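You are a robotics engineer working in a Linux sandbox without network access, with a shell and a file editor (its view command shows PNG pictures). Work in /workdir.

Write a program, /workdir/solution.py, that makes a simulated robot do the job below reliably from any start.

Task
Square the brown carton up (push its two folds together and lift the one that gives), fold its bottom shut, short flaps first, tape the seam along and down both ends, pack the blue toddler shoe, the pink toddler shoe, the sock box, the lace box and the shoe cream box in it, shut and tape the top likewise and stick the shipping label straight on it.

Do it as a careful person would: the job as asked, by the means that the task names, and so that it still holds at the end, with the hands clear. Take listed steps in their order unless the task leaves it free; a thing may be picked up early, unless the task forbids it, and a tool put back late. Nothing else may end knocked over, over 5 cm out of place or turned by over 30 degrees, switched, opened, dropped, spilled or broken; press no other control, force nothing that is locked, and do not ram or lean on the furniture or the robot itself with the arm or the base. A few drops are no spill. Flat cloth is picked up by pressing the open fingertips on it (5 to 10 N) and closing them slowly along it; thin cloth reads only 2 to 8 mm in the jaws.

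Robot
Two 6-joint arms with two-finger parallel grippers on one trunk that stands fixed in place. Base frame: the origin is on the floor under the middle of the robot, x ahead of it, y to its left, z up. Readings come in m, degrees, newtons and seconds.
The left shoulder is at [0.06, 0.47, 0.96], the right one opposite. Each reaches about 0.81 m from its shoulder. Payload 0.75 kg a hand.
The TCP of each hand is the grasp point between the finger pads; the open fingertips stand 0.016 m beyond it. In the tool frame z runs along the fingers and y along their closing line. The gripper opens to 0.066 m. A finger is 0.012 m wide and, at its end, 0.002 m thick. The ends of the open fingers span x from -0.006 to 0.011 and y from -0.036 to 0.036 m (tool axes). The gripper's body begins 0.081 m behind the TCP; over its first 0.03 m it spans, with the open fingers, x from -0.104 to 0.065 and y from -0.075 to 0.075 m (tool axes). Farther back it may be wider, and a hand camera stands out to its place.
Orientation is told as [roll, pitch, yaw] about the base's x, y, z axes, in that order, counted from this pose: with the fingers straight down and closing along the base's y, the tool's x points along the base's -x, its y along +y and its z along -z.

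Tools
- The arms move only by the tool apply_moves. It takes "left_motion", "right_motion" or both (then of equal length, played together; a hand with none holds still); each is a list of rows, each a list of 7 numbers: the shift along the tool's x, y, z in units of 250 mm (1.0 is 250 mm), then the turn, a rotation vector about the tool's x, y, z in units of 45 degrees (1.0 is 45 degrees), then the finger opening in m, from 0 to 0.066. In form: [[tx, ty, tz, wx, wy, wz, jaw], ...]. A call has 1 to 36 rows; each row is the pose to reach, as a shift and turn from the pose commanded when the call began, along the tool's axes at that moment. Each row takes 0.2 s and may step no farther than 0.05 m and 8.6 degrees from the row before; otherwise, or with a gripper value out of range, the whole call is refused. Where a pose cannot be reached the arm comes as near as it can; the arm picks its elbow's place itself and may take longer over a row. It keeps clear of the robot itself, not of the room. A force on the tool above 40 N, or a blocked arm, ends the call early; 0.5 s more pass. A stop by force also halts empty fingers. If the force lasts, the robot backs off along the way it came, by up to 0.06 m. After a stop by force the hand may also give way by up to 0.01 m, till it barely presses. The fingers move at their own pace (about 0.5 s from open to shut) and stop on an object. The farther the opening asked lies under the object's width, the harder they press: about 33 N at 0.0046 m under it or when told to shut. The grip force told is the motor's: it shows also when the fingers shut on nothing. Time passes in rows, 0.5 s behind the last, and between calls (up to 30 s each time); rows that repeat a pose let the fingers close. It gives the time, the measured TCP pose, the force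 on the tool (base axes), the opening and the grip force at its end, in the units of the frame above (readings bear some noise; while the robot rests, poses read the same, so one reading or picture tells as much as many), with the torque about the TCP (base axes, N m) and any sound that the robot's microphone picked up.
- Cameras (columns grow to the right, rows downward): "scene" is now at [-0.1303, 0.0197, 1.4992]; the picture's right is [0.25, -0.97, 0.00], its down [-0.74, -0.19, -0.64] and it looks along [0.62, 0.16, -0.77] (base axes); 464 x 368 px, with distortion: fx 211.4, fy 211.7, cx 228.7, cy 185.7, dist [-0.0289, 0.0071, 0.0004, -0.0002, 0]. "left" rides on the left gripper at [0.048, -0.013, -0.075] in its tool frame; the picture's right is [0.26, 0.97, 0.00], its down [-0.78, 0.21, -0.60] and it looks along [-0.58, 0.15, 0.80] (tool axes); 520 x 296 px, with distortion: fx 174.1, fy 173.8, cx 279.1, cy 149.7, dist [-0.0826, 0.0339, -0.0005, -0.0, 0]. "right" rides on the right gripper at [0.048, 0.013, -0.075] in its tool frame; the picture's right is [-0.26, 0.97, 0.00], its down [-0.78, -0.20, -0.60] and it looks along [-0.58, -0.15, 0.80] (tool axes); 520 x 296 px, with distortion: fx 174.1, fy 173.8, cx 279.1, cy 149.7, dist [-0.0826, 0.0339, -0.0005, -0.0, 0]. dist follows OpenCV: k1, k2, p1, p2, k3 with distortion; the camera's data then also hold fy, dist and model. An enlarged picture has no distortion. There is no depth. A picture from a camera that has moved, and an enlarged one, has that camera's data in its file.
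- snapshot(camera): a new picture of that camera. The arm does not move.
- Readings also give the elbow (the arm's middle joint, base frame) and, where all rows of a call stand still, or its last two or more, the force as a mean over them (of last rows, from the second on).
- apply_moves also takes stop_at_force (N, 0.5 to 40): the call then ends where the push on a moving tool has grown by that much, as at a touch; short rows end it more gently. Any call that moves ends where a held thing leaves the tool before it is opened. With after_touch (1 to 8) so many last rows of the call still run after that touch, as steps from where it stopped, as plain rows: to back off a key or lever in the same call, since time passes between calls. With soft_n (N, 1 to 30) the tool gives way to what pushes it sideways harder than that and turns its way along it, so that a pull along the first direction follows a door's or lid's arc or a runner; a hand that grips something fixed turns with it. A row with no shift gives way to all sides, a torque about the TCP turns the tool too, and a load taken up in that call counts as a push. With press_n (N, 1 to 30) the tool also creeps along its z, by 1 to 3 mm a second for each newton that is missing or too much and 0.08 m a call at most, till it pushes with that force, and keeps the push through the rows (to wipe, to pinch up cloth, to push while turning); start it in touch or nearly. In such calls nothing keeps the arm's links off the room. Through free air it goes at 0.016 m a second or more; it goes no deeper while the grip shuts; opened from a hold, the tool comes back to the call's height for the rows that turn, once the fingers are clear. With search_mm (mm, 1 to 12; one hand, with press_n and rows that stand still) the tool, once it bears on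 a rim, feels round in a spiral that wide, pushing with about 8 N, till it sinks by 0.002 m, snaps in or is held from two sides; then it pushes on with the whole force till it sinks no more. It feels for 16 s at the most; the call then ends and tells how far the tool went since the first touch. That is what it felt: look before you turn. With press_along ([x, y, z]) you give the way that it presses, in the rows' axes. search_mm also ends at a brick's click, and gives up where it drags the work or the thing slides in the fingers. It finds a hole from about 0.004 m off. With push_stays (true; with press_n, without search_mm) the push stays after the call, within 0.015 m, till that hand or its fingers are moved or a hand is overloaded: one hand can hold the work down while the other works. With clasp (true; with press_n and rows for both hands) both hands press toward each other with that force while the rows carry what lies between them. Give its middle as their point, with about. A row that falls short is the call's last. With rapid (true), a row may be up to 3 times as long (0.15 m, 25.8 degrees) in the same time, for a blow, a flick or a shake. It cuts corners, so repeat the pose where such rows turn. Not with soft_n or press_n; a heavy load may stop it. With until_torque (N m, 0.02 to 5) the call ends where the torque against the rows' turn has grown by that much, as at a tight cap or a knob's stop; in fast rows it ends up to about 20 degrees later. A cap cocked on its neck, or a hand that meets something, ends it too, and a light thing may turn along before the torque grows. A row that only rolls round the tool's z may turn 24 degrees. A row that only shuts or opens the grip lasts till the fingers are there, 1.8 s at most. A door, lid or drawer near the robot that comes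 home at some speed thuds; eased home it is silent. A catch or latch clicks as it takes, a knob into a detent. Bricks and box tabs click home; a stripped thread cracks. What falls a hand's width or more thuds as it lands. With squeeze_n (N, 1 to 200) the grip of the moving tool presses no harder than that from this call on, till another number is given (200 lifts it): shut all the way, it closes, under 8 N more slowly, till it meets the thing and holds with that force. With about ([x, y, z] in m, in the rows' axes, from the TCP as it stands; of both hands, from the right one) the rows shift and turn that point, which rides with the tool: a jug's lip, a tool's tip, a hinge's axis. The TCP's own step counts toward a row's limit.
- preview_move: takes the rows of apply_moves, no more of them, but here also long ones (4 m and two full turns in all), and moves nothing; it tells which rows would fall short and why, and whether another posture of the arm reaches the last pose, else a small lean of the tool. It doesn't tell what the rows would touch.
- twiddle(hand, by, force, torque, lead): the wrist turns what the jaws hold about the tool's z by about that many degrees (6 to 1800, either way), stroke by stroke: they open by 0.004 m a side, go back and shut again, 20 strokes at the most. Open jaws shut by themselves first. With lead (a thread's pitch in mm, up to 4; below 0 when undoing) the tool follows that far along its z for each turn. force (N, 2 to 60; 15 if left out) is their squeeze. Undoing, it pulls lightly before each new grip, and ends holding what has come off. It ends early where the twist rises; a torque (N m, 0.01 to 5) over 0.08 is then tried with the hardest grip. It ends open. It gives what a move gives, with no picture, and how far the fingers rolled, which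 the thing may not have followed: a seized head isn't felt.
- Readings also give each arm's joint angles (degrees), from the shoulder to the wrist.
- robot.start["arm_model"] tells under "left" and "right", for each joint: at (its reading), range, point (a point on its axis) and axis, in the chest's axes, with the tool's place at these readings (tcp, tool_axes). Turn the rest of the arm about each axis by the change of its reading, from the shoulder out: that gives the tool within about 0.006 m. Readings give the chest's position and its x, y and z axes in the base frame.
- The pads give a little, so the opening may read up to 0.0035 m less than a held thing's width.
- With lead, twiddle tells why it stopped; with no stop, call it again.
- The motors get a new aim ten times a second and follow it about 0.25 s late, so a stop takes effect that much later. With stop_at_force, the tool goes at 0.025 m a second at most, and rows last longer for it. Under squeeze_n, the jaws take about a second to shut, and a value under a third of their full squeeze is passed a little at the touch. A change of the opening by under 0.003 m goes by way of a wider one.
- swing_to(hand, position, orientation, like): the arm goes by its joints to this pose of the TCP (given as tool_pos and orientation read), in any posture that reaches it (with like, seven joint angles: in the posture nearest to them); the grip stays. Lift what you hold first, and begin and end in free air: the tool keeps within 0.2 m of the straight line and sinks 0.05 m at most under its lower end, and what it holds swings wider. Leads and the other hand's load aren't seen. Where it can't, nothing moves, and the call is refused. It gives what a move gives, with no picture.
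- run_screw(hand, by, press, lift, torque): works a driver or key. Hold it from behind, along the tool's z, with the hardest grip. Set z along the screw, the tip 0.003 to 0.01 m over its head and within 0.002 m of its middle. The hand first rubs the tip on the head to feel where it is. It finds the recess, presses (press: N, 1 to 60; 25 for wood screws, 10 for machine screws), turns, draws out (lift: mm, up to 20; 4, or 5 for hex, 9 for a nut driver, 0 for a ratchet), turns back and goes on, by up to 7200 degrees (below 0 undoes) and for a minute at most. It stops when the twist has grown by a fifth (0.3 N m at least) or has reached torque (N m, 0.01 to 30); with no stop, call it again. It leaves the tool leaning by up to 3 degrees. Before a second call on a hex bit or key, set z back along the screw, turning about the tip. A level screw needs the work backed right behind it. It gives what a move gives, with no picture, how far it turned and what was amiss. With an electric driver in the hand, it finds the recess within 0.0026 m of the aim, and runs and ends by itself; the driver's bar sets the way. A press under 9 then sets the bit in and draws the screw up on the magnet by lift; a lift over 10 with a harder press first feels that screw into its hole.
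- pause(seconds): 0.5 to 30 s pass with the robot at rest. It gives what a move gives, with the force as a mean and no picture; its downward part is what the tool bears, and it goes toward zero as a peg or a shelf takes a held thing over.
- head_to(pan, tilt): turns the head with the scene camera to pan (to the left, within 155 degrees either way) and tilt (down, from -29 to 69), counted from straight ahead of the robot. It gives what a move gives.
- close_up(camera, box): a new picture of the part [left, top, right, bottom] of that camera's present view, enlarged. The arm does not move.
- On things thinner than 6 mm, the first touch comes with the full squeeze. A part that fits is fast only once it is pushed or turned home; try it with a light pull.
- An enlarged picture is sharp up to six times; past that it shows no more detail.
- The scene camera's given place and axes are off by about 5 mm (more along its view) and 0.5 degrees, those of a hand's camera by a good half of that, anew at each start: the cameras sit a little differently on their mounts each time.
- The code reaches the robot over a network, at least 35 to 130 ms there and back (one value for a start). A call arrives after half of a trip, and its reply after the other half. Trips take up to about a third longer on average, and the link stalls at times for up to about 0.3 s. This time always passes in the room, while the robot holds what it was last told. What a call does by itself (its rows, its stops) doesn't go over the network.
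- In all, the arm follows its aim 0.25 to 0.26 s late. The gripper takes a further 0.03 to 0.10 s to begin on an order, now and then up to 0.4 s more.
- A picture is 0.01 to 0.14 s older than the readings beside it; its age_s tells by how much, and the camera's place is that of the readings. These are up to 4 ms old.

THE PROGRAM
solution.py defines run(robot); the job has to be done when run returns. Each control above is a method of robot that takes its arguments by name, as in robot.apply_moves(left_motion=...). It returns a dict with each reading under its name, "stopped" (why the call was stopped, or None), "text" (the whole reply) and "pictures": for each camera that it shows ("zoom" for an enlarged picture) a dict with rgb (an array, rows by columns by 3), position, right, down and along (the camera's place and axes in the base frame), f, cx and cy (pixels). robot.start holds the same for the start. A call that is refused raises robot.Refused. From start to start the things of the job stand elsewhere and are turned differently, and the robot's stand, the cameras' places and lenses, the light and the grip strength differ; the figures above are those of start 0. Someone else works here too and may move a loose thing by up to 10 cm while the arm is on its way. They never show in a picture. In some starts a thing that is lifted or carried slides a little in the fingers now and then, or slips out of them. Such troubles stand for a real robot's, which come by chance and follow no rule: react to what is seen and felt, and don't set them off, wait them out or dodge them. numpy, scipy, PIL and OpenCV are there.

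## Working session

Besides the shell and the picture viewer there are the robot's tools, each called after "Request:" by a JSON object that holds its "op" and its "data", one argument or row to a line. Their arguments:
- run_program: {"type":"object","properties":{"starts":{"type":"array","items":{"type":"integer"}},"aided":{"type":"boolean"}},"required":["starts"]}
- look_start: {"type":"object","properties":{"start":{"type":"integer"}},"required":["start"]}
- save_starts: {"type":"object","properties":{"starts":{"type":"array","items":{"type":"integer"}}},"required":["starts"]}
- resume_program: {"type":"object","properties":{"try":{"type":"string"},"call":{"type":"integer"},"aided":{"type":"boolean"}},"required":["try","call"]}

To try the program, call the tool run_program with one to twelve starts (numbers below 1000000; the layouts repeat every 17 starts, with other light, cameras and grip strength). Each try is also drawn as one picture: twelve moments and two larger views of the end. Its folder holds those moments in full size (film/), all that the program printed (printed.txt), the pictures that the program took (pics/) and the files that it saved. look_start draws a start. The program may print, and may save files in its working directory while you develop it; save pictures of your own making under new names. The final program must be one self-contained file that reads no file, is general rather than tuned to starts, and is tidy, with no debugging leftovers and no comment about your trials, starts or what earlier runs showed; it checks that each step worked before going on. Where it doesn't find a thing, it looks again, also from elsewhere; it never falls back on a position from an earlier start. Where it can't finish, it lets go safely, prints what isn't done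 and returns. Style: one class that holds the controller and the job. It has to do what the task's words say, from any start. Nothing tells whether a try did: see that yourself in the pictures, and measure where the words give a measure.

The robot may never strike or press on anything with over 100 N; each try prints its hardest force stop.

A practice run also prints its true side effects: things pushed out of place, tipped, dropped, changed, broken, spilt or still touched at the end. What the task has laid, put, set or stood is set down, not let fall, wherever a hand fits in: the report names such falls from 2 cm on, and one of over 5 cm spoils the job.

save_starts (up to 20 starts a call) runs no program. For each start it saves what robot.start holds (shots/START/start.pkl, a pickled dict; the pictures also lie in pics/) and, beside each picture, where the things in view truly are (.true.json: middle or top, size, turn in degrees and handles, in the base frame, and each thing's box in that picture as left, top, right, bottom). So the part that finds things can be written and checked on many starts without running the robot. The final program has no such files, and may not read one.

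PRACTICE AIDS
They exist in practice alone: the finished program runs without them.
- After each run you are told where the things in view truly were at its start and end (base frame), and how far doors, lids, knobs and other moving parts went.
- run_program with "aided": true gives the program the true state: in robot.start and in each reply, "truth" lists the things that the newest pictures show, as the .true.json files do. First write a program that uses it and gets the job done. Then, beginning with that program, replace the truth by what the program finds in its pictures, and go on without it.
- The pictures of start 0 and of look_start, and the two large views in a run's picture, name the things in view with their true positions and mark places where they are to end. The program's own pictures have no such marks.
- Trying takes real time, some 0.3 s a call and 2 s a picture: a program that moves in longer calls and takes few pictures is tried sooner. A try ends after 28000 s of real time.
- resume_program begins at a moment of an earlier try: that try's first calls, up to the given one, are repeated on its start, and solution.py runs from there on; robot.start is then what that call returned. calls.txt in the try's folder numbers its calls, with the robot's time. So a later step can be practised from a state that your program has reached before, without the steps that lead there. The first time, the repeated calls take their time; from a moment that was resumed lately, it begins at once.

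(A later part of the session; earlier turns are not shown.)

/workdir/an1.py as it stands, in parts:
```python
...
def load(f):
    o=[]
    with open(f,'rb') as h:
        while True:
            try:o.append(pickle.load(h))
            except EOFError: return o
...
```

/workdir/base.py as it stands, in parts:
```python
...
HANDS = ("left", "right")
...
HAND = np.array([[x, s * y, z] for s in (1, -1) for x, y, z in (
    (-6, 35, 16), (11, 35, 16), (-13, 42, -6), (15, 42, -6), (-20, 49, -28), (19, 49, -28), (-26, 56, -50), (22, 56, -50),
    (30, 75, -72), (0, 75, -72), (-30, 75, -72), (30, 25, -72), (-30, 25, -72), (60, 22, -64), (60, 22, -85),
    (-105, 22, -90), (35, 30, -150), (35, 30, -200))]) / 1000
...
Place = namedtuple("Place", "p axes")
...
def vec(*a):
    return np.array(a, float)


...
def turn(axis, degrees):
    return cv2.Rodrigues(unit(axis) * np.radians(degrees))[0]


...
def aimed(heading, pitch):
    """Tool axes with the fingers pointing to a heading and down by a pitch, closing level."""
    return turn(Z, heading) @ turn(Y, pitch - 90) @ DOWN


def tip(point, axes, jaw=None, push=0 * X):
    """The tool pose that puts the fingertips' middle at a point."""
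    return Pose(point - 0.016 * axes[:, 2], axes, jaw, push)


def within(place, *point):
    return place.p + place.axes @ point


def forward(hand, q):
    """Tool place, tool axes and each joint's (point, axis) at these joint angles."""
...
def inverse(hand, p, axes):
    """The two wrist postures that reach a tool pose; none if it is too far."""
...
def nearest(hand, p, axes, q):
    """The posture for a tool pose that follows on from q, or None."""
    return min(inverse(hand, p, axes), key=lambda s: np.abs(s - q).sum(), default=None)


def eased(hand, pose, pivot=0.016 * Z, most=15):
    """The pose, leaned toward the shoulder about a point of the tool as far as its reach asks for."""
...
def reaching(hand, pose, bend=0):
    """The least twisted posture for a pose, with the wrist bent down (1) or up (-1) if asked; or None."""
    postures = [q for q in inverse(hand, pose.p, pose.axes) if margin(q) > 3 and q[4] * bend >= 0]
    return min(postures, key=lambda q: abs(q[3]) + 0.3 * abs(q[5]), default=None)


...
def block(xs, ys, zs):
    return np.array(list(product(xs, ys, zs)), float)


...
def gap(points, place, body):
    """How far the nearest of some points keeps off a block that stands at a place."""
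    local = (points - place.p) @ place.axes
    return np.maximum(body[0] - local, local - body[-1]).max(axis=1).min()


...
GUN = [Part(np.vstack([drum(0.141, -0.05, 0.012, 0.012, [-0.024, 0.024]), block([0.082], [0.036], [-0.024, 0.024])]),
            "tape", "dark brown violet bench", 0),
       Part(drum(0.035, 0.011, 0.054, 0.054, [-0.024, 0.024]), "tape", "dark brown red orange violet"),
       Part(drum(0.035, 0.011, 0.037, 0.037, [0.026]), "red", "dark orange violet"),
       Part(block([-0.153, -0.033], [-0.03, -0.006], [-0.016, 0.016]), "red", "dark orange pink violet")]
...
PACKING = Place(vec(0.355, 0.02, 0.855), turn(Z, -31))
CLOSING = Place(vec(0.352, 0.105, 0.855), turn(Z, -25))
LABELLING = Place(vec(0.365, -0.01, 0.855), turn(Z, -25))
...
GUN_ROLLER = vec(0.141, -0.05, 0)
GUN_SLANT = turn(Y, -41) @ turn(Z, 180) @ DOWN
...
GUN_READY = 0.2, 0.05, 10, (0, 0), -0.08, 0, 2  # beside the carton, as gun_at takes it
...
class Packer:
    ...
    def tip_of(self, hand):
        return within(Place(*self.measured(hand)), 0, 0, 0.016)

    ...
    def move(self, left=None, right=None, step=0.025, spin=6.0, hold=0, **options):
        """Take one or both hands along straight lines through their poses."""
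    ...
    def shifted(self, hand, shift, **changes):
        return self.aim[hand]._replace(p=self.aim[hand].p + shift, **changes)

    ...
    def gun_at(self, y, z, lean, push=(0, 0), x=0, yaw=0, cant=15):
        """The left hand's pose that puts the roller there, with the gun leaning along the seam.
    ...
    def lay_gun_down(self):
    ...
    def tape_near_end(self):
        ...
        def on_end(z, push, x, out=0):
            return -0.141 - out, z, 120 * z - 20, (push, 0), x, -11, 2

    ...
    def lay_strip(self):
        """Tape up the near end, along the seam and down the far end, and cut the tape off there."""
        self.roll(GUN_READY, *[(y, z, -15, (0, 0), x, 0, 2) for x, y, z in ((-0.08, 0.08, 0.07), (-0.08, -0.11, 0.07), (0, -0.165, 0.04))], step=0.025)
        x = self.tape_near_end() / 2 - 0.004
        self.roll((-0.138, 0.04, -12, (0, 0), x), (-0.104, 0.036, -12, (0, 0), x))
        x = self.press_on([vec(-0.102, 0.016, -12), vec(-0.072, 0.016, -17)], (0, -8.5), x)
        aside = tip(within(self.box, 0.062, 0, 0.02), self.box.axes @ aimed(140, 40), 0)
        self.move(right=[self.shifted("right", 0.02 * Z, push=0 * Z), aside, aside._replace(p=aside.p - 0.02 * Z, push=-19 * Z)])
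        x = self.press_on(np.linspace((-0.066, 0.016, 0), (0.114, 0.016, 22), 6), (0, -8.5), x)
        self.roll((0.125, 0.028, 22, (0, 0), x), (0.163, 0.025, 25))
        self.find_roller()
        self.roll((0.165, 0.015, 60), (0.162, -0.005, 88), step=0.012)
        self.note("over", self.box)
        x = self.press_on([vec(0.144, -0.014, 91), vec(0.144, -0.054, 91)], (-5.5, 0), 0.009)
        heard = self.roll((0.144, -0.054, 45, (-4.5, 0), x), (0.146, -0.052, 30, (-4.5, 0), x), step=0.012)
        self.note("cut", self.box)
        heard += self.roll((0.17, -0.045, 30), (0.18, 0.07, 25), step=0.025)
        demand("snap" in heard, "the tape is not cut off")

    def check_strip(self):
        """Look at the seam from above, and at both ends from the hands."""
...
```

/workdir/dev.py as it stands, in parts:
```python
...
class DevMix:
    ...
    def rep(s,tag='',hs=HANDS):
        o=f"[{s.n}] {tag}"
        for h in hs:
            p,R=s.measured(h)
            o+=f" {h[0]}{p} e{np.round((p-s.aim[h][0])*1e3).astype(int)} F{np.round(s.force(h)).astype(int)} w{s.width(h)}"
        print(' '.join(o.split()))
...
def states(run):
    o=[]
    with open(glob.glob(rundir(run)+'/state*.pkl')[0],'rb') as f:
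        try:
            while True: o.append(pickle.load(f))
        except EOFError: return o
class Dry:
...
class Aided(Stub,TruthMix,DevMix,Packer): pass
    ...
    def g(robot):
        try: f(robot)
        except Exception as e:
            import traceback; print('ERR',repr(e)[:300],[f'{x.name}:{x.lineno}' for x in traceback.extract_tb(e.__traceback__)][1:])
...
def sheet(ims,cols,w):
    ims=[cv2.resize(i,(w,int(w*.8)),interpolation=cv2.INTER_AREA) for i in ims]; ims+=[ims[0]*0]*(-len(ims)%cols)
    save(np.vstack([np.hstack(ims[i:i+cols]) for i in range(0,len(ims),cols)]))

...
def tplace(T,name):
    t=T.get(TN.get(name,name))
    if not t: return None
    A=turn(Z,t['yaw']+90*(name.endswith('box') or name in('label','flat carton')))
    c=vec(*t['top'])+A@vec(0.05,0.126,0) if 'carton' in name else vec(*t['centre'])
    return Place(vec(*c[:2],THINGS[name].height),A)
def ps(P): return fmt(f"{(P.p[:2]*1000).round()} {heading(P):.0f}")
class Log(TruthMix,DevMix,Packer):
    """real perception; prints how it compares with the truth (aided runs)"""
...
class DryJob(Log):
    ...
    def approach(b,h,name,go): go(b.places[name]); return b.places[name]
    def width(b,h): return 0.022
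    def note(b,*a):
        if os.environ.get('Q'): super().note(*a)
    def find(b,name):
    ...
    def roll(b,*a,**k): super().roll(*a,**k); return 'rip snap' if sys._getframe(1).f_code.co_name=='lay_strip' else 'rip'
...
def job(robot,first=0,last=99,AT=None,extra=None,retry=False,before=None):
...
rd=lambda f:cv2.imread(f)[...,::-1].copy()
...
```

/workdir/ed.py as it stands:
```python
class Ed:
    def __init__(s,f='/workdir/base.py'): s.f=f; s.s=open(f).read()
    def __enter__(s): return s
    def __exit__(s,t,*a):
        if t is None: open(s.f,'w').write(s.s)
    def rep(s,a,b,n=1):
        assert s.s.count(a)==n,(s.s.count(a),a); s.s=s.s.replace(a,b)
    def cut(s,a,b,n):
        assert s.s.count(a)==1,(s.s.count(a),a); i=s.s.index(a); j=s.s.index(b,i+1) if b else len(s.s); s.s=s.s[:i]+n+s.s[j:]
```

```bash
cd /workdir && ls runs/108_start8/film | tail -4; python - <<'E'
from dev import *
fs=sorted(glob.glob('runs/108_start8/film/*'))
sheet([rd(f) for f in fs[-4:]],2,640)
for n,d,r in states(108)[-4:]:
    print(n,r['left_joint angles'],r['right_joint angles'],r['left_tool_pos'],r['right_tool_pos'])
for n,d,r in states(105)[:40]:
    if d.get('held'): print(n,r['left_joint angles'],r['right_joint angles'],r['left_tool_pos'],r['right_tool_pos'])
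E
```

```text
08_1127s.png
09_1159s.png
10_1221s.png
11_1258s.png
661 [9.2, -24.9, 0.0, 135.9, 79.2, 26.9, -58.0] [49.7, 53.1, 0.0, 55.5, 56.5, 48.0, -82.1] [0.409, 0.3239, 1.0701] [0.3929, 0.1136, 0.8762]
662 [9.2, -24.9, 0.0, 135.9, 79.2, 26.9, -58.0] [49.7, 53.1, 0.0, 55.5, 56.5, 48.0, -82.1] [0.409, 0.3239, 1.0701] [0.3929, 0.1136, 0.8762]
663 [84.9, 43.0, 0.0, 34.3, -47.4, 84.7, 52.6] [49.7, 53.1, 0.0, 55.5, 56.5, 48.1, -82.1] [0.2585, -0.1028, 1.0775] [0.3928, 0.1136, 0.8762]
664 [87.9, 56.1, 0.0, 34.0, -52.0, 82.0, 48.3] [49.7, 53.1, 0.0, 55.5, 56.5, 48.1, -82.1] [0.2383, -0.1336, 0.955] [0.3928, 0.1136, 0.8762]
353 [11.8, -10.1, 0.0, 95.2, 37.8, 60.2, -38.2] [51.5, 38.3, 0.0, 66.5, 45.5, 38.0, -59.5] [0.4453, 0.2812, 1.1636] [0.3973, 0.0957, 0.9582]
354 [10.8, -12.4, 0.0, 98.1, 37.8, 59.4, -38.2] [51.5, 38.3, 0.0, 66.5, 45.5, 38.0, -59.5] [0.4377, 0.2909, 1.16] [0.3972, 0.0957, 0.9582]
355 [10.8, -12.4, 0.0, 98.3, 37.8, 59.4, -38.2] [51.5, 38.3, 0.0, 66.5, 45.5, 38.1, -59.5] [0.4372, 0.2911, 1.1597] [0.3972, 0.0957, 0.9582]
356 [10.8, -12.4, 0.0, 98.3, 37.8, 59.4, -38.2] [51.5, 38.3, 0.0, 66.5, 45.5, 38.1, -59.5] [0.4372, 0.2911, 1.1597] [0.3972, 0.0957, 0.9582]
357 [10.8, -12.4, 0.0, 98.3, 37.8, 59.4, -38.2] [51.5, 38.3, 0.0, 66.5, 45.5, 38.1, -59.5] [0.4372, 0.2911, 1.1597] [0.3972, 0.0957, 0.9582]
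358 [91.0, 25.5, 0.0, 50.4, -44.2, 77.5, 39.6] [51.5, 38.3, 0.0, 66.5, 45.6, 38.1, -59.5] [0.1861, -0.0821, 1.1538] [0.3971, 0.0957, 0.9582]
359 [96.1, 24.4, 0.0, 79.7, -58.5, 60.9, 51.9] [51.5, 38.3, 0.0, 66.5, 45.6, 38.1, -59.5] [0.1503, -0.084, 1.023] [0.3971, 0.0957, 0.9581]
360 [92.5, 19.3, 0.0, 80.7, -54.3, 60.3, 46.1] [51.5, 38.3, 0.0, 66.5, 45.6, 38.1, -59.5] [0.1777, -0.0664, 1.0548] [0.3971, 0.0957, 0.9581]
361 [96.4, 24.5, 0.0, 79.8, -58.6, 61.2, 51.8] [51.5, 38.3, 0.0, 66.5, 45.6, 38.1, -59.5] [0.1481, -0.0837, 1.0225] [0.3971, 0.0957, 0.9581]
362 [91.9, 19.3, 0.0, 80.8, -54.4, 60.4, 45.7] [51.6, 38.4, 0.0, 66.5, 45.6, 38.1, -59.5] [0.1834, -0.0648, 1.0546] [0.3971, 0.0958, 0.9581]
363 [89.5, 15.1, 0.0, 76.3, -47.2, 61.8, 38.4] [51.6, 38.4, 0.0, 66.5, 45.6, 38.1, -59.5] [0.194, -0.0554, 1.1049] [0.3971, 0.0958, 0.9581]
364 [89.5, 15.1, 0.0, 76.3, -47.2, 61.8, 38.4] [51.6, 38.4, 0.0, 66.5, 45.6, 38.1, -59.5] [0.194, -0.0554, 1.1049] [0.3971, 0.0958, 0.9581]
365 [89.5, 15.1, 0.0, 76.3, -47.2, 61.8, 38.4] [51.6, 38.4, 0.0, 66.5, 45.6, 38.1, -59.5] [0.194, -0.0554, 1.1049] [0.3971, 0.0958, 0.9581]
366 [88.5, 4.1, 0.0, 86.7, -53.7, 58.4, 54.3] [51.6, 38.4, 0.0, 66.5, 45.6, 38.1, -59.5] [0.2101, -0.0103, 1.1489] [0.397, 0.0958, 0.9581]
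367 [88.1, 3.7, 0.0, 90.9, -56.0, 55.9, 59.6] [51.5, 38.4, 0.0, 66.5, 45.6, 38.1, -59.5] [0.2129, -0.0075, 1.1305] [0.397, 0.0957, 0.9581]
368 [87.7, 3.1, 0.0, 93.3, -58.1, 56.5, 57.3] [51.6, 38.4, 0.0, 66.5, 45.6, 38.1, -59.5] [0.2198, 0.0024, 1.123] [0.397, 0.0958, 0.9581]
369 [87.7, 3.1, 0.0, 93.3, -58.1, 56.5, 57.3] [51.6, 38.4, 0.0, 66.5, 45.6, 38.1, -59.5] [0.2198, 0.0024, 1.123] [0.397, 0.0958, 0.9581]
370 [87.6, 3.0, 0.0, 93.5, -58.1, 56.5, 57.3] [44.3, 33.6, 0.0, 75.0, 55.8, 48.0, -80.3] [0.2214, 0.0032, 1.1226] [0.4041, 0.0368, 0.9594]
371 [75.3, -7.5, 0.0, 101.1, -43.4, 41.7, 53.4] [44.2, 33.6, 0.0, 75.1, 56.0, 47.9, -80.4] [0.2654, 0.0463, 1.1405] [0.4042, 0.0368, 0.9594]
372 [65.4, -12.7, 0.0, 105.9, -29.5, 33.9, 40.4] [44.2, 33.6, 0.0, 75.1, 56.1, 47.8, -80.4] [0.2978, 0.0819, 1.1429] [0.4042, 0.0368, 0.9594]
373 [54.2, -15.7, 0.0, 108.8, -7.8, 28.9, 19.5] [44.2, 33.6, 0.0, 75.2, 56.1, 47.8, -80.4] [0.3309, 0.1166, 1.1442] [0.4042, 0.0367, 0.9594]
374 [41.6, -16.6, 0.0, 109.6, 19.9, 30.2, -7.4] [44.2, 33.5, 0.0, 75.2, 56.1, 47.8, -80.4] [0.365, 0.1535, 1.1452] [0.4041, 0.0366, 0.9594]
375 [29.8, -14.5, 0.0, 108.4, 40.6, 36.0, -27.2] [44.2, 33.5, 0.0, 75.2, 56.1, 47.8, -80.4] [0.4015, 0.1868, 1.1452] [0.4041, 0.0365, 0.9594]
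376 [19.0, -10.6, 0.0, 105.7, 53.5, 44.9, -38.7] [44.2, 33.5, 0.0, 75.3, 56.1, 47.8, -80.4] [0.4355, 0.2214, 1.1433] [0.404, 0.0365, 0.9594]
377 [19.0, -10.6, 0.0, 105.7, 53.5, 44.9, -38.7] [44.2, 33.5, 0.0, 75.3, 56.1, 47.8, -80.4] [0.4355, 0.2214, 1.1433] [0.404, 0.0365, 0.9594]
378 [9.3, -3.8, 0.0, 98.0, 57.5, 53.9, -43.2] [44.2, 33.5, 0.0, 75.3, 56.1, 47.8, -80.4] [0.4818, 0.2632, 1.1468] [0.404, 0.0364, 0.9594]
379 [9.3, -3.8, 0.0, 97.9, 57.5, 54.0, -43.2] [44.2, 33.5, 0.0, 75.3, 56.1, 47.8, -80.4] [0.4819, 0.2631, 1.1471] [0.4039, 0.0364, 0.9594]
380 [9.3, -3.8, 0.0, 97.9, 57.5, 54.0, -43.2] [44.2, 33.5, 0.0, 75.3, 56.1, 47.8, -80.4] [0.4819, 0.2631, 1.1471] [0.4039, 0.0364, 0.9594]
381 [-10.3, 43.3, 0.0, 79.8, 89.0, 91.8, -33.4] [44.2, 33.5, 0.0, 75.3, 56.2, 47.8, -80.4] [0.581, 0.3613, 0.9741] [0.4039, 0.0363, 0.9594]
382 [-10.3, 43.3, 0.0, 79.8, 89.0, 91.8, -33.4] [44.2, 33.5, 0.0, 75.3, 56.2, 47.8, -80.4] [0.581, 0.3613, 0.9741] [0.4039, 0.0363, 0.9594]
383 [-8.5, 45.8, 0.0, 82.2, 92.4, 91.1, -35.2] [44.2, 33.5, 0.0, 75.4, 56.2, 47.8, -80.4] [0.5793, 0.3457, 0.9511] [0.4039, 0.0363, 0.9595]
384 [-8.3, 50.1, 0.0, 81.2, 92.2, 91.2, -39.2] [44.2, 33.4, 0.0, 75.4, 56.2, 47.8, -80.4] [0.5795, 0.3442, 0.9176] [0.4038, 0.0363, 0.9595]
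385 [-8.3, 50.1, 0.0, 81.2, 92.2, 91.2, -39.2] [44.2, 33.4, 0.0, 75.4, 56.2, 47.8, -80.4] [0.5795, 0.3442, 0.9176] [0.4038, 0.0363, 0.9595]
386 [1.0, 28.5, 0.0, 81.5, 70.8, 78.1, -39.9] [44.2, 33.4, 0.0, 75.4, 56.2, 47.8, -80.5] [0.5511, 0.277, 1.0179] [0.4037, 0.0362, 0.9596]
387 [4.3, 21.4, 0.0, 85.4, 65.7, 71.9, -41.3] [44.2, 33.4, 0.0, 75.4, 56.2, 47.8, -80.5] [0.5349, 0.2607, 1.0382] [0.4037, 0.0362, 0.9596]
388 [7.6, 15.5, 0.0, 88.7, 61.0, 66.0, -41.1] [44.2, 33.4, 0.0, 75.4, 56.2, 47.8, -80.5] [0.52, 0.2474, 1.0541] [0.4037, 0.0362, 0.9596]
389 [11.7, 9.8, 0.0, 91.8, 54.9, 59.3, -39.8] [44.2, 33.4, 0.0, 75.4, 56.2, 47.8, -80.5] [0.5052, 0.2347, 1.0679] [0.4037, 0.0362, 0.9596]
390 [16.6, 4.9, 0.0, 94.4, 47.4, 52.7, -37.2] [44.2, 33.4, 0.0, 75.4, 56.2, 47.8, -80.5] [0.4895, 0.2198, 1.0799] [0.4036, 0.0361, 0.9596]
391 [16.6, 4.9, 0.0, 94.4, 47.4, 52.7, -37.2] [44.2, 33.4, 0.0, 75.4, 56.2, 47.8, -80.5] [0.4895, 0.2198, 1.0799] [0.4036, 0.0361, 0.9596]
392 [11.7, -9.2, 0.0, 92.1, 32.8, 65.4, -33.0] [44.2, 33.4, 0.0, 75.4, 56.2, 47.8, -80.5] [0.4412, 0.2905, 1.1612] [0.4036, 0.0361, 0.9596]
```

View /workdir/pics/a.png

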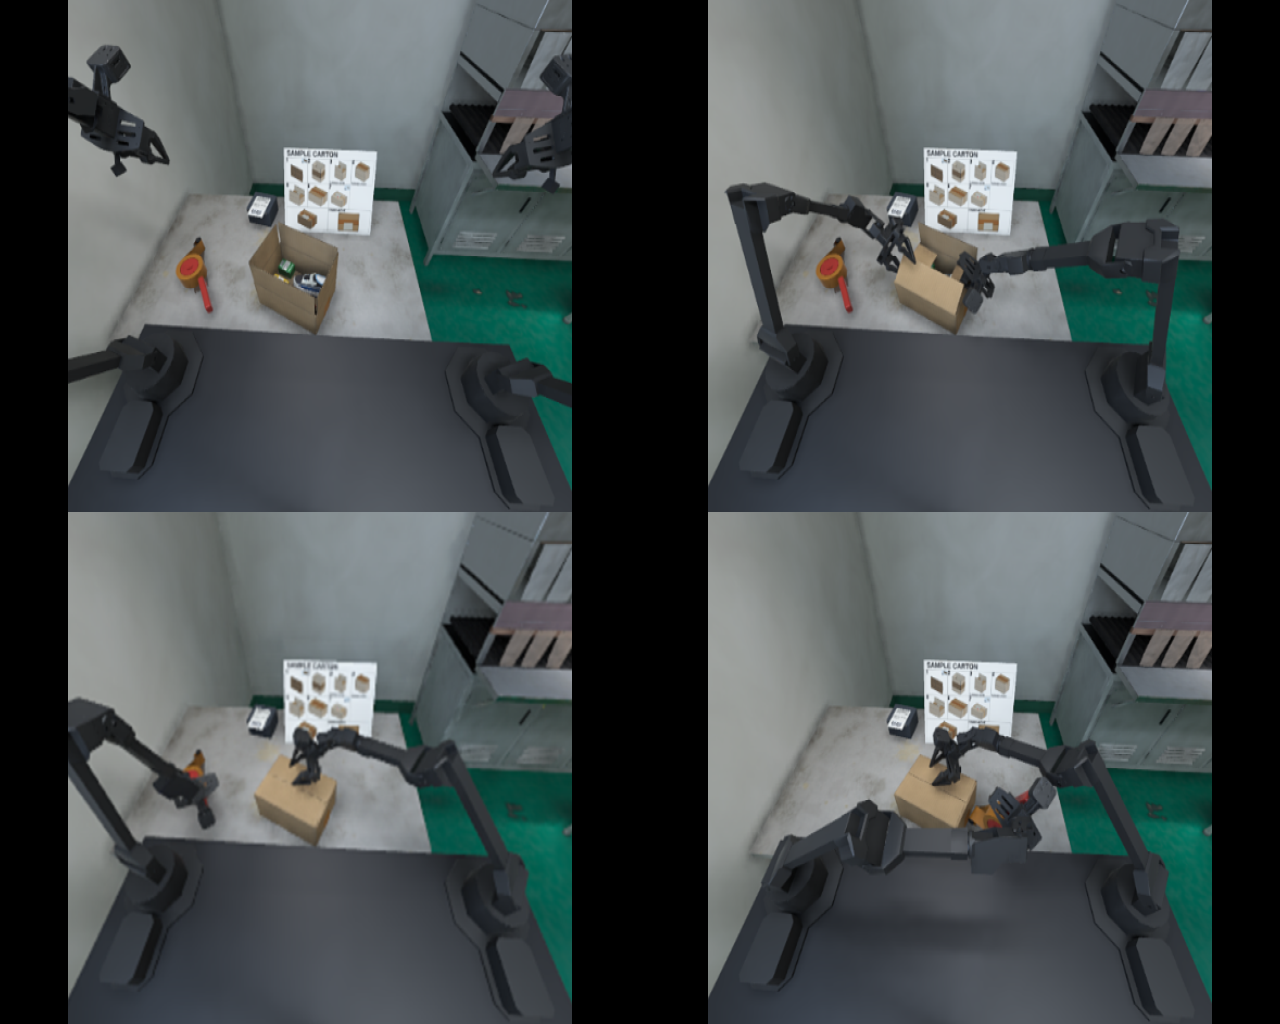

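```bash
cd /workdir && cat gp.py; grep -h "meet" runs/*/printed.txt runs/*/log.txt | cut -c1-200 | sort | uniq | head -20; cat > aa.py <<'E'
from dev import *
def parts(h,q):
    p,A,J=forward(h,q); P=[j[0] for j in J]; L=lambda a,b:np.linspace(a,b,12)
    return dict(upper=L(P[1],P[2]),fore=L(P[2],P[4]),wrist=L(P[4],p-0.08*A[:,2]),cam=np.array([p+A@vec(0.05,0,-0.075)]),hous=np.array([p+A@vec(-0.09,0,-0.11)]),rail=L(p+A@vec(0,-0.075,-0.08),p+A@vec(0,0.075,-0.08)))
def clear(ql,qr,n=3):
    a,b=parts('left',ql),parts('right',qr)
    return sorted((round(1000*np.linalg.norm(a[i][:,None]-b[j],axis=2).min()),i,j) for i in a for j in b)[:n]
if __name__=='__main__':
  for run,calls in ((108,(663,664)),(105,(358,359,360,361,363,366,368,370,371))):
    for n,d,r in states(run):
        if n in calls:
            q=[np.delete(r[h+'_joint angles'],2) for h in HANDS]; print(run,n,clear(*q,5))
            qs=[nearest(h,*d['sent'][h],q[i]) for i,h in enumerate(HANDS)]; print('   sent',clear(*qs,3))
E
python aa.py
```

```text
from dev import *
b=DryJob(Dry(13)); b.held=Place(vec(.141,.032,.131),turn(Y,-5)@GUN_SLANT.T)
print(b.held.axes@(GUN_ROLLER-GUN_GRIP))
for B in (UPENDED,CLOSING):
    b.box=B
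    for w in (GUN_READY,(0.105,.02,25,(0,0),-0.01,0,26),(0.165,0.035,25),(0.08,.07,-15,(0,0),-.08,0,2),(-.11,.07,-15,(0,0),-.08,0,2),(-.141,-.07,-28,(0,0),0,-11,2),(-.104,.036,-12),(-.066,.016,0),(-.02,.016,5),(.03,.016,11),(.114,.016,22),(.165,.015,60),(.144,-.054,91),(.144,-.054,30,(0,0),0,0,4)):
        P=b.gun_at(*w); q=inverse('left',P.p,P.axes)[0]
        print(w[:3],q.astype(int),round(0.5+0.3*np.sin(np.radians(-q[1]))*np.sin(np.radians(q[0])),3),round(forward('left',q)[2][4][0][1]+0.04,3),round(lowest('left',q),3))
!! 165 right hand out of re row 6 (row 6: the arm would meet the robot's body; short by 0.004 m and 0.0 degrees)
!! 167 right hand out of re row 1 (row 1: the arm would meet the robot's body; short by 0.011 m and 1.0 degrees)
!! 238 right hand row 6 (row 6: the arm would meet the robot's body; short by 0.004 m and 0.0 degrees)
!! 239 right hand row 4 (row 4: the arm would meet the robot's body; short by 0.02 m and 0.0 degrees)
!! 256 left hand out of rea row 7 (row 7: the arm would meet the other arm; short by 0.004 m and 0.0 degrees)
!! 4 left hand out of rea row 7 (row 7: the arm would meet the robot's body; short by 0.005 m and 0.0 degrees)
!! 4 right hand out of re row 7 (row 7: the arm would meet the robot's body; short by 0.004 m and 0.0 degrees)
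!! 664 left hand  row 6 (row 6: the arm would meet the other arm; short by 0.013 m and 2.0 degrees)
ERR RuntimeError('the left hand falls short in row 6 (row 6: the arm would meet the other arm; short by 0.013 m and 2.0 degrees)') ['seal:1284', 'lay_strip:1251', 'tape_near_end:1223', 'roll:1214', 'm
right hand would fall short: row 30, 31, 32, 33, 34, 35, 36 (row 30: the arm would meet the robot's body; short by 0.005 m and 0.0 degrees; no clear posture reaches the last pose from here)
108 663 [(123, 'rail', 'fore'), (125, 'rail', 'upper'), (156, 'wrist', 'fore'), (173, 'cam', 'fore'), (177, 'hous', 'fore')]
   sent [(122, 'rail', 'fore'), (122, 'rail', 'upper'), (161, 'wrist', 'fore')]
108 664 [(89, 'hous', 'fore'), (94, 'hous', 'upper'), (145, 'rail', 'fore'), (149, 'wrist', 'fore'), (166, 'rail', 'upper')]
   sent [(89, 'hous', 'fore'), (89, 'hous', 'upper'), (127, 'rail', 'fore')]
105 358 [(214, 'rail', 'fore'), (219, 'wrist', 'fore'), (222, 'rail', 'upper'), (229, 'hous', 'fore'), (236, 'cam', 'fore')]
   sent [(211, 'rail', 'fore'), (216, 'rail', 'upper'), (221, 'wrist', 'fore')]
105 359 [(202, 'rail', 'rail'), (213, 'hous', 'fore'), (218, 'rail', 'fore'), (224, 'hous', 'upper'), (232, 'cam', 'rail')]
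   sent [(210, 'hous', 'fore'), (211, 'rail', 'fore'), (213, 'rail', 'rail')]
105 360 [(192, 'rail', 'rail'), (204, 'hous', 'fore'), (208, 'rail', 'fore'), (209, 'cam', 'rail'), (223, 'hous', 'upper')]
   sent [(203, 'cam', 'rail'), (204, 'hous', 'fore'), (205, 'rail', 'fore')]
105 361 [(204, 'rail', 'rail'), (215, 'hous', 'fore'), (219, 'rail', 'fore'), (225, 'hous', 'upper'), (234, 'cam', 'rail')]
   sent [(210, 'hous', 'fore'), (211, 'rail', 'fore'), (217, 'hous', 'upper')]
105 363 [(212, 'cam', 'rail'), (212, 'rail', 'rail'), (214, 'rail', 'fore'), (216, 'hous', 'fore'), (219, 'wrist', 'fore')]
   sent [(215, 'rail', 'fore'), (216, 'wrist', 'fore'), (222, 'cam', 'rail')]
105 366 [(220, 'cam', 'rail'), (224, 'rail', 'hous'), (232, 'rail', 'rail'), (244, 'wrist', 'rail'), (248, 'rail', 'fore')]
   sent [(241, 'rail', 'hous'), (243, 'cam', 'rail'), (251, 'rail', 'fore')]
105 368 [(198, 'cam', 'rail'), (208, 'rail', 'hous'), (211, 'rail', 'rail'), (219, 'wrist', 'rail'), (243, 'rail', 'fore')]
   sent [(209, 'cam', 'rail'), (214, 'rail', 'hous'), (233, 'rail', 'rail')]
105 370 [(231, 'cam', 'rail'), (232, 'rail', 'hous'), (241, 'rail', 'rail'), (241, 'wrist', 'rail'), (256, 'wrist', 'hous')]
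   sent [(253, 'rail', 'hous'), (256, 'cam', 'rail'), (267, 'cam', 'hous')]
105 371 [(219, 'rail', 'hous'), (229, 'wrist', 'hous'), (233, 'cam', 'rail'), (237, 'cam', 'hous'), (245, 'rail', 'rail')]
   sent [(240, 'rail', 'hous'), (248, 'cam', 'hous'), (249, 'wrist', 'hous')]
```

```bash
cd /workdir; cat sol_tape.py | head -40; for r in 093 094 095 096 097 098 099 100 101 102 103 104 105; do grep -h -o "roller\[[-0-9 ]*\] lean-[0-9]*" runs/$r*/log.txt runs/$r*/printed.txt 2>/dev/null| head -4 | tr '\n' ' '; echo; done
```

```text
import sys
sys.path.insert(0,'/workdir')
from dev import *
def ex(b):
    b.lay_strip(); b.find_roller()
    b.move(right=b.shifted("right", 0.1 * Z, push=0 * Z))
    b.lay_gun_down(b.places['tape gun'])
    b.swing(left=tip(within(b.box, 0, 0.22, 0.02), b.box.axes @ aimed(-90, 65), 0.066))
    b.look(within(b.box, 0, 0.128, -0.04), 0.2, "left"); b.note('x')
def run(robot): job(robot,6,5,('092_start8',352),ex)

roller[7 -141 -30] lean-3 roller[12 -142 -34] lean-18 roller[16 -142 -50] lean-35 roller[15 -142 -41] lean-21 
roller[3 -141 -15] lean-14 roller[-1 -152 14] lean-8 roller[-3 -85 12] lean-16 
roller[-2 -142 -14] lean-15 roller[11 -151 14] lean-8 
roller[0 -142 -10] lean-15 roller[-15 -74 13] lean-19 
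roller[6 -142 -10] lean-15 roller[-10 -79 12] lean-16 
roller[-24 -37 13] lean-1 roller[-20 -2 13] lean-1 roller[-23 29 13] lean-1 

roller[12 -142 -10] lean-14 roller[9 -70 15] lean-18 


roller[-13 -142 -9] lean-14 roller[11 -71 17] lean-19 
roller[10 -144 -9] lean-13 roller[10 -75 15] lean-17 
```

```bash
cd /workdir && cat > k1.py <<'E'
from aa import *
b=DryJob(Dry(13)); b.held=Place(vec(.141,.032,.131),turn(Y,-5)@GUN_SLANT.T)
GP=np.vstack([p.corners for p in GUN])-GUN_ROLLER
def ev(B,hd,pt,y=0.058,z0=-0.07,out=0.013,l0=-20):
    b.box=B; P=tip(within(B,0.0,y-0.021,0),B.axes@aimed(hd,pt)); P=eased('right',P); qr=reaching('right',P)
    o=[];g=[];dk=[]
    RH=np.vstack([np.linspace(a,c,4) for a,c in zip(HAND,HAND[1:])])@P.axes.T+P.p
    for w in ((-0.165,0.04,-15,(0,0),0,0,2),(-.141-out,z0,120*z0+l0,(0,0),0.005,-11,2),(-.141,0,l0,(0,0),0.005,-11,2),(-.104,.036,-12),(-.072,.016,-17)):
        L=b.gun_at(*w); ql=inverse('left',L.p,L.axes)[0]; o.append(clear(ql,qr,1)[0][0])
        G=L.p+(b.held.p+GP@b.held.axes.T)@L.axes.T
        g.append(round(1000*np.linalg.norm(G[:,None]-RH,axis=2).min())); dk.append(round(1000*np.maximum(G[:,0]-0.178,G[:,2]-0.835).min()))
    print(ps(B),hd,pt,z0,l0,'arm',o,'gun',g,'deck',min(dk),qr.astype(int))
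ev(UPENDED,130,40)
for hd,pt in product((130,120,110,140),(32,40,50,60)): ev(CLOSING,hd,pt)
ev(CLOSING,130,40,l0=-15);ev(CLOSING,130,40,z0=-0.06)
for x,y,a in ((.352,.125,-25),(.335,.105,-20),(.37,.12,-32),(.37,.105,-32),(.352,.105,-30),(.352,.12,-30)): 
  for hd in (130,118): ev(Place(vec(x,y,.855),turn(Z,a)),hd,40)
E
python k1.py
```

```text
[350 85] -44 130 40 -0.07 -20 arm [197, 182, 193, 214, 192] gun [79, 116, 58, 25, 22] deck 43 [ 53  37  69  43  36 -59]
[352 105] -25 130 32 -0.07 -20 arm [129, 99, 142, 185, 185] gun [76, 104, 51, 24, 17] deck 0 [ 50  55  56  66  49 -92]
[352 105] -25 130 40 -0.07 -20 arm [123, 92, 135, 176, 176] gun [78, 116, 58, 25, 22] deck 0 [ 52  55  50  51  51 -78]
[352 105] -25 130 50 -0.07 -20 arm [118, 81, 123, 164, 162] gun [82, 130, 70, 29, 24] deck 0 [ 54  59  38  35  59 -63]
[352 105] -25 130 60 -0.07 -20 arm [108, 69, 109, 149, 146] gun [85, 136, 75, 31, 21] deck 0 [ 56  60  33  24  62 -54]
[352 105] -25 120 32 -0.07 -20 arm [114, 91, 123, 170, 170] gun [50, 99, 50, 14, 7] deck 0 [ 52  49  67  72  36 -93]
[352 105] -25 120 40 -0.07 -20 arm [108, 85, 116, 161, 162] gun [63, 111, 58, 16, 8] deck 0 [ 54  50  61  52  39 -74]
[352 105] -25 120 50 -0.07 -20 arm [100, 74, 111, 150, 150] gun [83, 124, 71, 26, 7] deck 0 [ 55  53  49  32  48 -55]
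[352 105] -25 120 60 -0.07 -20 arm [102, 63, 101, 141, 138] gun [91, 138, 85, 33, 14] deck 0 [ 57  60  33  19  62 -42]
[352 105] -25 110 32 -0.07 -20 arm [98, 79, 109, 152, 152] gun [28, 84, 32, 14, 10] deck 0 [ 55  46  74  79  25 -95]
[352 105] -25 110 40 -0.07 -20 arm [93, 76, 101, 144, 145] gun [51, 106, 46, 24, 7] deck 0 [ 56  46  68  50  28 -66]
[352 105] -25 110 50 -0.07 -20 arm [87, 68, 95, 135, 137] gun [68, 120, 70, 20, 5] deck 0 [ 57  49  56  27  39 -43]
[352 105] -25 110 60 -0.07 -20 arm [88, 53, 90, 129, 127] gun [89, 135, 82, 31, 16] deck 0 [ 59  57  38  14  57 -30]
[352 105] -25 140 32 -0.07 -20 arm [150, 109, 151, 201, 198] gun [78, 110, 59, 22, 5] deck 0 [ 48  63  40  60  62 -89]
[352 105] -25 140 40 -0.07 -20 arm [143, 101, 143, 191, 187] gun [78, 120, 66, 20, 3] deck 0 [ 50  63  34  49  64 -79]
[352 105] -25 140 50 -0.07 -20 arm [129, 87, 130, 174, 170] gun [81, 126, 68, 25, 15] deck 0 [ 53  62  33  38  63 -71]
[352 105] -25 140 60 -0.07 -20 arm [112, 73, 114, 155, 152] gun [82, 128, 68, 30, 26] deck 0 [ 55  60  34  28  61 -65]
[352 105] -25 130 40 -0.07 -15 arm [123, 93, 135, 176, 176] gun [78, 116, 58, 25, 22] deck 7 [ 52  55  50  51  51 -78]
[352 105] -25 130 40 -0.06 -20 arm [123, 91, 135, 176, 176] gun [78, 108, 58, 25, 22] deck 6 [ 52  55  50  51  51 -78]
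[352 125] -25 130 40 -0.07 -20 arm [124, 98, 140, 185, 181] gun [79, 116, 58, 25, 22] deck 0 [ 53  60  40  48  53 -72]
[352 125] -25 118 40 -0.07 -20 arm [101, 84, 125, 164, 163] gun [60, 110, 59, 17, 5] deck 0 [ 55  53  55  48  38 -67]
[335 105] -20 130 40 -0.07 -20 arm [119, 83, 117, 159, 160] gun [77, 116, 58, 25, 22] deck 2 [ 52  55  50  52  54 -81]
[335 105] -20 118 40 -0.07 -20 arm [101, 75, 100, 143, 146] gun [60, 110, 59, 17, 5] deck 2 [ 55  49  63  54  39 -77]
[370 120] -32 130 40 -0.07 -20 arm [144, 125, 164, 204, 192] gun [79, 116, 58, 25, 22] deck -5 [ 52  58  45  47  47 -70]
[370 120] -32 118 40 -0.07 -20 arm [124, 110, 140, 183, 180] gun [60, 110, 59, 17, 5] deck -5 [ 55  52  57  45  33 -61]
[370 105] -32 130 40 -0.07 -20 arm [135, 121, 152, 198, 192] gun [79, 116, 58, 25, 22] deck -5 [ 51  54  52  50  45 -74]
[370 105] -32 118 40 -0.07 -20 arm [118, 109, 131, 179, 177] gun [60, 110, 59, 17, 5] deck -5 [ 54  49  63  49  31 -66]
[352 105] -30 130 40 -0.07 -20 arm [130, 119, 145, 194, 192] gun [79, 116, 58, 25, 22] deck -15 [ 52  52  56  52  45 -77]
[352 105] -30 118 40 -0.07 -20 arm [114, 108, 125, 175, 175] gun [60, 110, 59, 17, 5] deck -15 [ 55  47  66  51  31 -69]
[352 120] -30 130 40 -0.07 -20 arm [137, 121, 156, 199, 192] gun [79, 116, 58, 25, 22] deck -15 [ 53  56  49  49  46 -73]
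[352 120] -30 118 40 -0.07 -20 arm [119, 108, 134, 179, 177] gun [60, 110, 59, 17, 5] deck -15 [ 56  50  60  48  32 -65]
```

```bash
cd /workdir && cat dryall.py; cat > k2.py <<'E'
from aa import *
b=DryJob(Dry(13)); b.held=Place(vec(.141,.032,.131),turn(Y,-5)@GUN_SLANT.T)
GP=np.vstack([p.corners for p in GUN])-GUN_ROLLER
Ls=[];Gy=[]
for s in range(17):
    T={}
    for f in glob.glob(f'shots/{s}/pics/*.true.json'):
        d=json.load(open(f)); T.update({t['name']:t for t in (d if isinstance(d,list) else d['things'])})
    Ls.append(tplace(T,'label')); g=tplace(T,'tape gun'); Gy.append(g.p[1] if g else 9)
print([(s,ps(l) if l else None,round(g,2)) for s,(l,g) in enumerate(zip(Ls,Gy))])
FB=block([-.057,.085],[-.06,.06],[-.075,0])
def ev(B,hd=130,pt=40,y=0.058,z0=-0.07,out=0.013,l0=-20,lb=91,cb=15):
    b.box=B; P=tip(within(B,0.0,y-0.021,0),B.axes@aimed(hd,pt)); P=eased('right',P); qr=reaching('right',P)
    L=b.gun_at(-.141-out,z0,120*z0+l0,(0,0),0.005,-11,2); ql=inverse('left',L.p,L.axes)[0]; o=clear(ql,qr,1)[0][0]
    G=L.p+(b.held.p+GP@b.held.axes.T)@L.axes.T; dk=round(1000*np.maximum(G[:,0]-0.178,G[:,2]-0.835).min())
    u=B.axes.T@L.axes@b.held.axes[:,0]
    L=b.gun_at(.152,-.054,lb,(0,0),0.009,0,cb); q=inverse('left',L.p,L.axes)[0]
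    G=np.vstack([L.p+(b.held.p+GP@b.held.axes.T)@L.axes.T,L.p+HAND@L.axes.T]); G=G[G[:,2]<0.835]*(1,1,0)+0.78*Z
    f=sorted((round(1000*gap(G,l,FB)),s) for s,l in enumerate(Ls) if l)[:3]
    wy=max((L.p+HAND@L.axes.T)[:,1].max(),forward('left',q)[2][4][0][1]+0.04)
    print(ps(B),'arm',o,'deck',dk,'lean',round(np.degrees(np.arctan2(-u[1],-u[2]))),'q3',int(ql[2]),int(qr[2]),'feeder',f,'wall',round(wy,3),q.astype(int))
for x,y,a in ((.352,.105,-25),(.365,.105,-28),(.375,.105,-30),(.375,.12,-30),(.385,.11,-34),(.39,.10,-36),(.405,.10,-40),(.42,.08,-44),(.42,.05,-48)): ev(Place(vec(x,y,.855),turn(Z,a)))
E
python k2.py
```

```text
from dev import *
from lay import truth
import io,contextlib,traceback
cv2.setNumThreads(1)
import base; base.follow=lambda v,p,P:P; base.convincing=lambda *a:True; base.redness=lambda *a:np.ones(3)
def one(s):
    b=DryJob(Dry(s)); T=truth(s); v=loadview(f'/workdir/shots/{s}/pics/000_scene.png'); v=sorted_out(v,bench_colour(v),uncovered(v,{})); g=search(v,THINGS['tape gun'],THINGS['tape gun'].area)
    g.p[0]=np.clip(g.p[0],0.44,0.5); T.setdefault('red tape gun',dict(centre=g.p,yaw=heading(g))); b.T=T
    v=View(None,vec(0.45,-0.2,2),np.column_stack([-Y,-X,-Z]),500,vec(232,187)); P=at_height(v,np.indices((464,374)).T,TABLE)
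    b.room=v._replace(kinds=2*((P[...,1]>g.p[1]-0.96)&(P[...,0]>(0.26 if 12<=s<=15 else 0.225))))
    o=io.StringIO()
    with contextlib.redirect_stdout(o):
        for i,(w,f,*a) in enumerate(b.steps()):
            try: f(*a)
            except Exception as e: print('ERR',w,e,[f'{x.name}:{x.lineno}' for x in traceback.extract_tb(e.__traceback__)][1:-1]); b.park(*HANDS); b.box=b.box or UPENDED
            if b.robot.ymax>g.p[1]+0.21: print('ERR wall',w,round(g.p[1]+0.235-b.robot.ymax,3))
            b.robot.ymax=0
    t=o.getvalue().replace('[0] ','')
    if not os.environ.get('V'): t='\n'.join(l for l in t.split('\n') if 'ERR' in l)+f" moves {t.count(' to ')}"
    return f'{s}: '+t
if __name__=='__main__':
    from multiprocessing import Pool
    with Pool(2) as p: print('\n'.join(p.map(one,[int(a) for a in sys.argv[1:]] or range(17))))
[(0, '[694 450] 29', 9), (1, '[605 219] 0', 9), (2, '[671 300] 37', 9), (3, '[700 300] -14', np.float64(0.43)), (4, '[583 336] -12', 9), (5, '[608 234] 1', 9), (6, '[694 284] 37', 9), (7, '[653 347] -31', 9), (8, '[697 328] -11', 9), (9, '[654 247] 20', 9), (10, '[585 335] 0', 9), (11, '[735 325] 6', np.float64(0.58)), (12, '[759 303] 32', 9), (13, '[722 225] -35', 9), (14, '[685 235] 0', 9), (15, '[742 297] 20', 9), (16, '[709 279] 9', 9)]
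[352 105] -25 arm 92 deck 0 lean -28 q3 42 50 feeder [(46, 10), (55, 4), (77, 5)] wall 0.633 [-22  46 121 101  88 -77]
[365 105] -28 arm 102 deck 0 lean -28 q3 51 49 feeder [(17, 10), (29, 4), (55, 5)] wall 0.632 [-19  48 113 100  87 -71]
[375 105] -30 arm 109 deck 2 lean -28 q3 56 48 feeder [(7, 4), (8, 10), (41, 1)] wall 0.63 [-18  50 107 100  86 -67]
[375 120] -30 arm 114 deck 2 lean -28 q3 63 40 feeder [(8, 10), (11, 4), (42, 5)] wall 0.645 [-20  50 106  98  87 -66]
[385 110] -34 arm 127 deck -4 lean -28 q3 68 47 feeder [(-20, 10), (-18, 4), (22, 1)] wall 0.631 [-16  53  97  97  86 -60]
[390 100] -36 arm 133 deck -4 lean -28 q3 68 52 feeder [(-34, 4), (-34, 10), (6, 5)] wall 0.618 [-14  55  92  97  85 -57]
[405 100] -40 arm 148 deck -4 lean -28 q3 76 51 feeder [(-35, 4), (-35, 10), (-20, 0)] wall 0.61 [-11  60  78  95  85 -48]
[420 80] -44 arm 158 deck -4 lean -28 q3 77 57 feeder [(-35, 0), (-35, 1), (-35, 4)] wall 0.581 [ -7  63  69  96  83 -43]
[420 50] -48 arm 172 deck -8 lean -28 q3 75 69 feeder [(-35, 1), (-35, 2), (-35, 4)] wall 0.542 [ -3  63  67  98  79 -42]
```

```bash
cd /workdir && sed -i 's/lb=91,cb=15/lb=91,cb=15,yw=-11,ca=2/; s/0.005,-11,2)/0.005,yw,ca)/; s/print(ps(B),.arm/print(ps(B),yw,ca,'"'"'arm/; /^print/d; $d' k2.py && cat >> k2.py <<'E'
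for x,y,a in ((.352,.105,-25),(.36,.105,-25),(.362,.095,-26),(.366,.09,-27)):
  for yw,ca in ((-11,7),(-8,7),(-8,10)): ev(Place(vec(x,y,.855),turn(Z,a)),yw=yw,ca=ca)
for ca in (2,7):
  b.box=UPENDED
  for z in (-.07,-.038,0.004):
    L=b.gun_at(-.141,z,120*z-20,(0,0),0,-11,ca); q=inverse('left',L.p,L.axes)[0]; print(ca,z,q.astype(int),round(0.5+0.3*np.sin(np.radians(-q[1]))*np.sin(np.radians(q[0])),3))
E
python k2.py
```

```text
[352 105] -25 -11 7 arm 121 deck -6 lean -27 q3 56 50 feeder [(46, 10), (55, 4), (77, 5)] wall 0.633 [-22  46 121 101  88 -77]
[352 105] -25 -8 7 arm 111 deck -2 lean -27 q3 49 50 feeder [(46, 10), (55, 4), (77, 5)] wall 0.633 [-22  46 121 101  88 -77]
[352 105] -25 -8 10 arm 129 deck -6 lean -27 q3 56 50 feeder [(46, 10), (55, 4), (77, 5)] wall 0.633 [-22  46 121 101  88 -77]
[360 105] -25 -11 7 arm 117 deck 1 lean -27 q3 56 47 feeder [(38, 10), (48, 4), (72, 1)] wall 0.633 [-21  47 119 101  87 -76]
[360 105] -25 -8 7 arm 108 deck 6 lean -27 q3 49 47 feeder [(38, 10), (48, 4), (72, 1)] wall 0.633 [-21  47 119 101  87 -76]
[360 105] -25 -8 10 arm 125 deck 2 lean -27 q3 56 47 feeder [(38, 10), (48, 4), (72, 1)] wall 0.633 [-21  47 119 101  87 -76]
[362 95] -26 -11 7 arm 120 deck -2 lean -27 q3 53 52 feeder [(31, 10), (41, 4), (63, 5)] wall 0.623 [-19  47 118 103  87 -75]
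[362 95] -26 -8 7 arm 110 deck 4 lean -27 q3 46 52 feeder [(31, 10), (41, 4), (63, 5)] wall 0.623 [-19  47 118 103  87 -75]
[362 95] -26 -8 10 arm 128 deck 0 lean -27 q3 54 52 feeder [(31, 10), (41, 4), (63, 5)] wall 0.623 [-19  47 118 103  87 -75]
[366 90] -27 -11 7 arm 123 deck -2 lean -27 q3 54 54 feeder [(21, 10), (30, 4), (55, 5)] wall 0.617 [-18  47 116 103  86 -73]
[366 90] -27 -8 7 arm 113 deck 3 lean -27 q3 47 54 feeder [(21, 10), (30, 4), (55, 5)] wall 0.617 [-18  47 116 103  86 -73]
[366 90] -27 -8 10 arm 131 deck -1 lean -27 q3 54 54 feeder [(21, 10), (30, 4), (55, 5)] wall 0.617 [-18  47 116 103  86 -73]
2 -0.07 [ 94  26  75 -53  63  46] 0.369
2 -0.038 [ 93  22  72 -48  63  41] 0.387
2 0.004 [ 90  18  67 -41  65  35] 0.404
7 -0.07 [ 96  21  84 -60  58  54] 0.39
7 -0.038 [ 94  17  82 -55  58  49] 0.411
7 0.004 [ 92  13  78 -47  59  42] 0.431
```

```bash
cd /workdir && python - <<'E'
from ed import Ed
with Ed() as e:
    e.rep("CLOSING = Place(vec(0.352, 0.105, 0.855), turn(Z, -25))","CLOSING = Place(vec(0.367, 0.093, 0.855), turn(Z, -26))")
    e.rep("(push, 0), x, -11, 2","(push, 0), x, -9, 8")
    e.rep("""        self.roll(GUN_READY, *[(y, z, -15, (0, 0), x, 0, 2) for x, y, z in ((-0.08, 0.08, 0.07), (-0.08, -0.11, 0.07), (0, -0.165, 0.04))], step=0.025)
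""","""        self.roll(GUN_READY, (0.08, 0.07, -15, (0, 0), -0.08, 0, 2), (-0.11, 0.07, -15, (0, 0), -0.08, 0, 2),
                  (-0.165, 0.04, -15, (0, 0), 0, -9, 8), step=0.025)
""")
with Ed('dev.py') as e:
    e.rep("    def width(b,h): return 0.022\n","    def width(b,h): return 0.022\n    def tip_of(b,h): return b.aim[h].p+0.016*b.aim[h].axes[:,2]\n")
E
cat > solution.py <<'E'
import sys
sys.path.insert(0,'/workdir')
from dev import *
def seal(b):
    b.lay_strip()
    b.move(right=b.shifted("right", 0.1 * Z, push=0 * Z))
    b.lay_gun_down()
    b.check_strip()
Log.seal=seal
def run(robot): job(robot,14,17,('108_start8',662))
E
```

```text
(no output)
```

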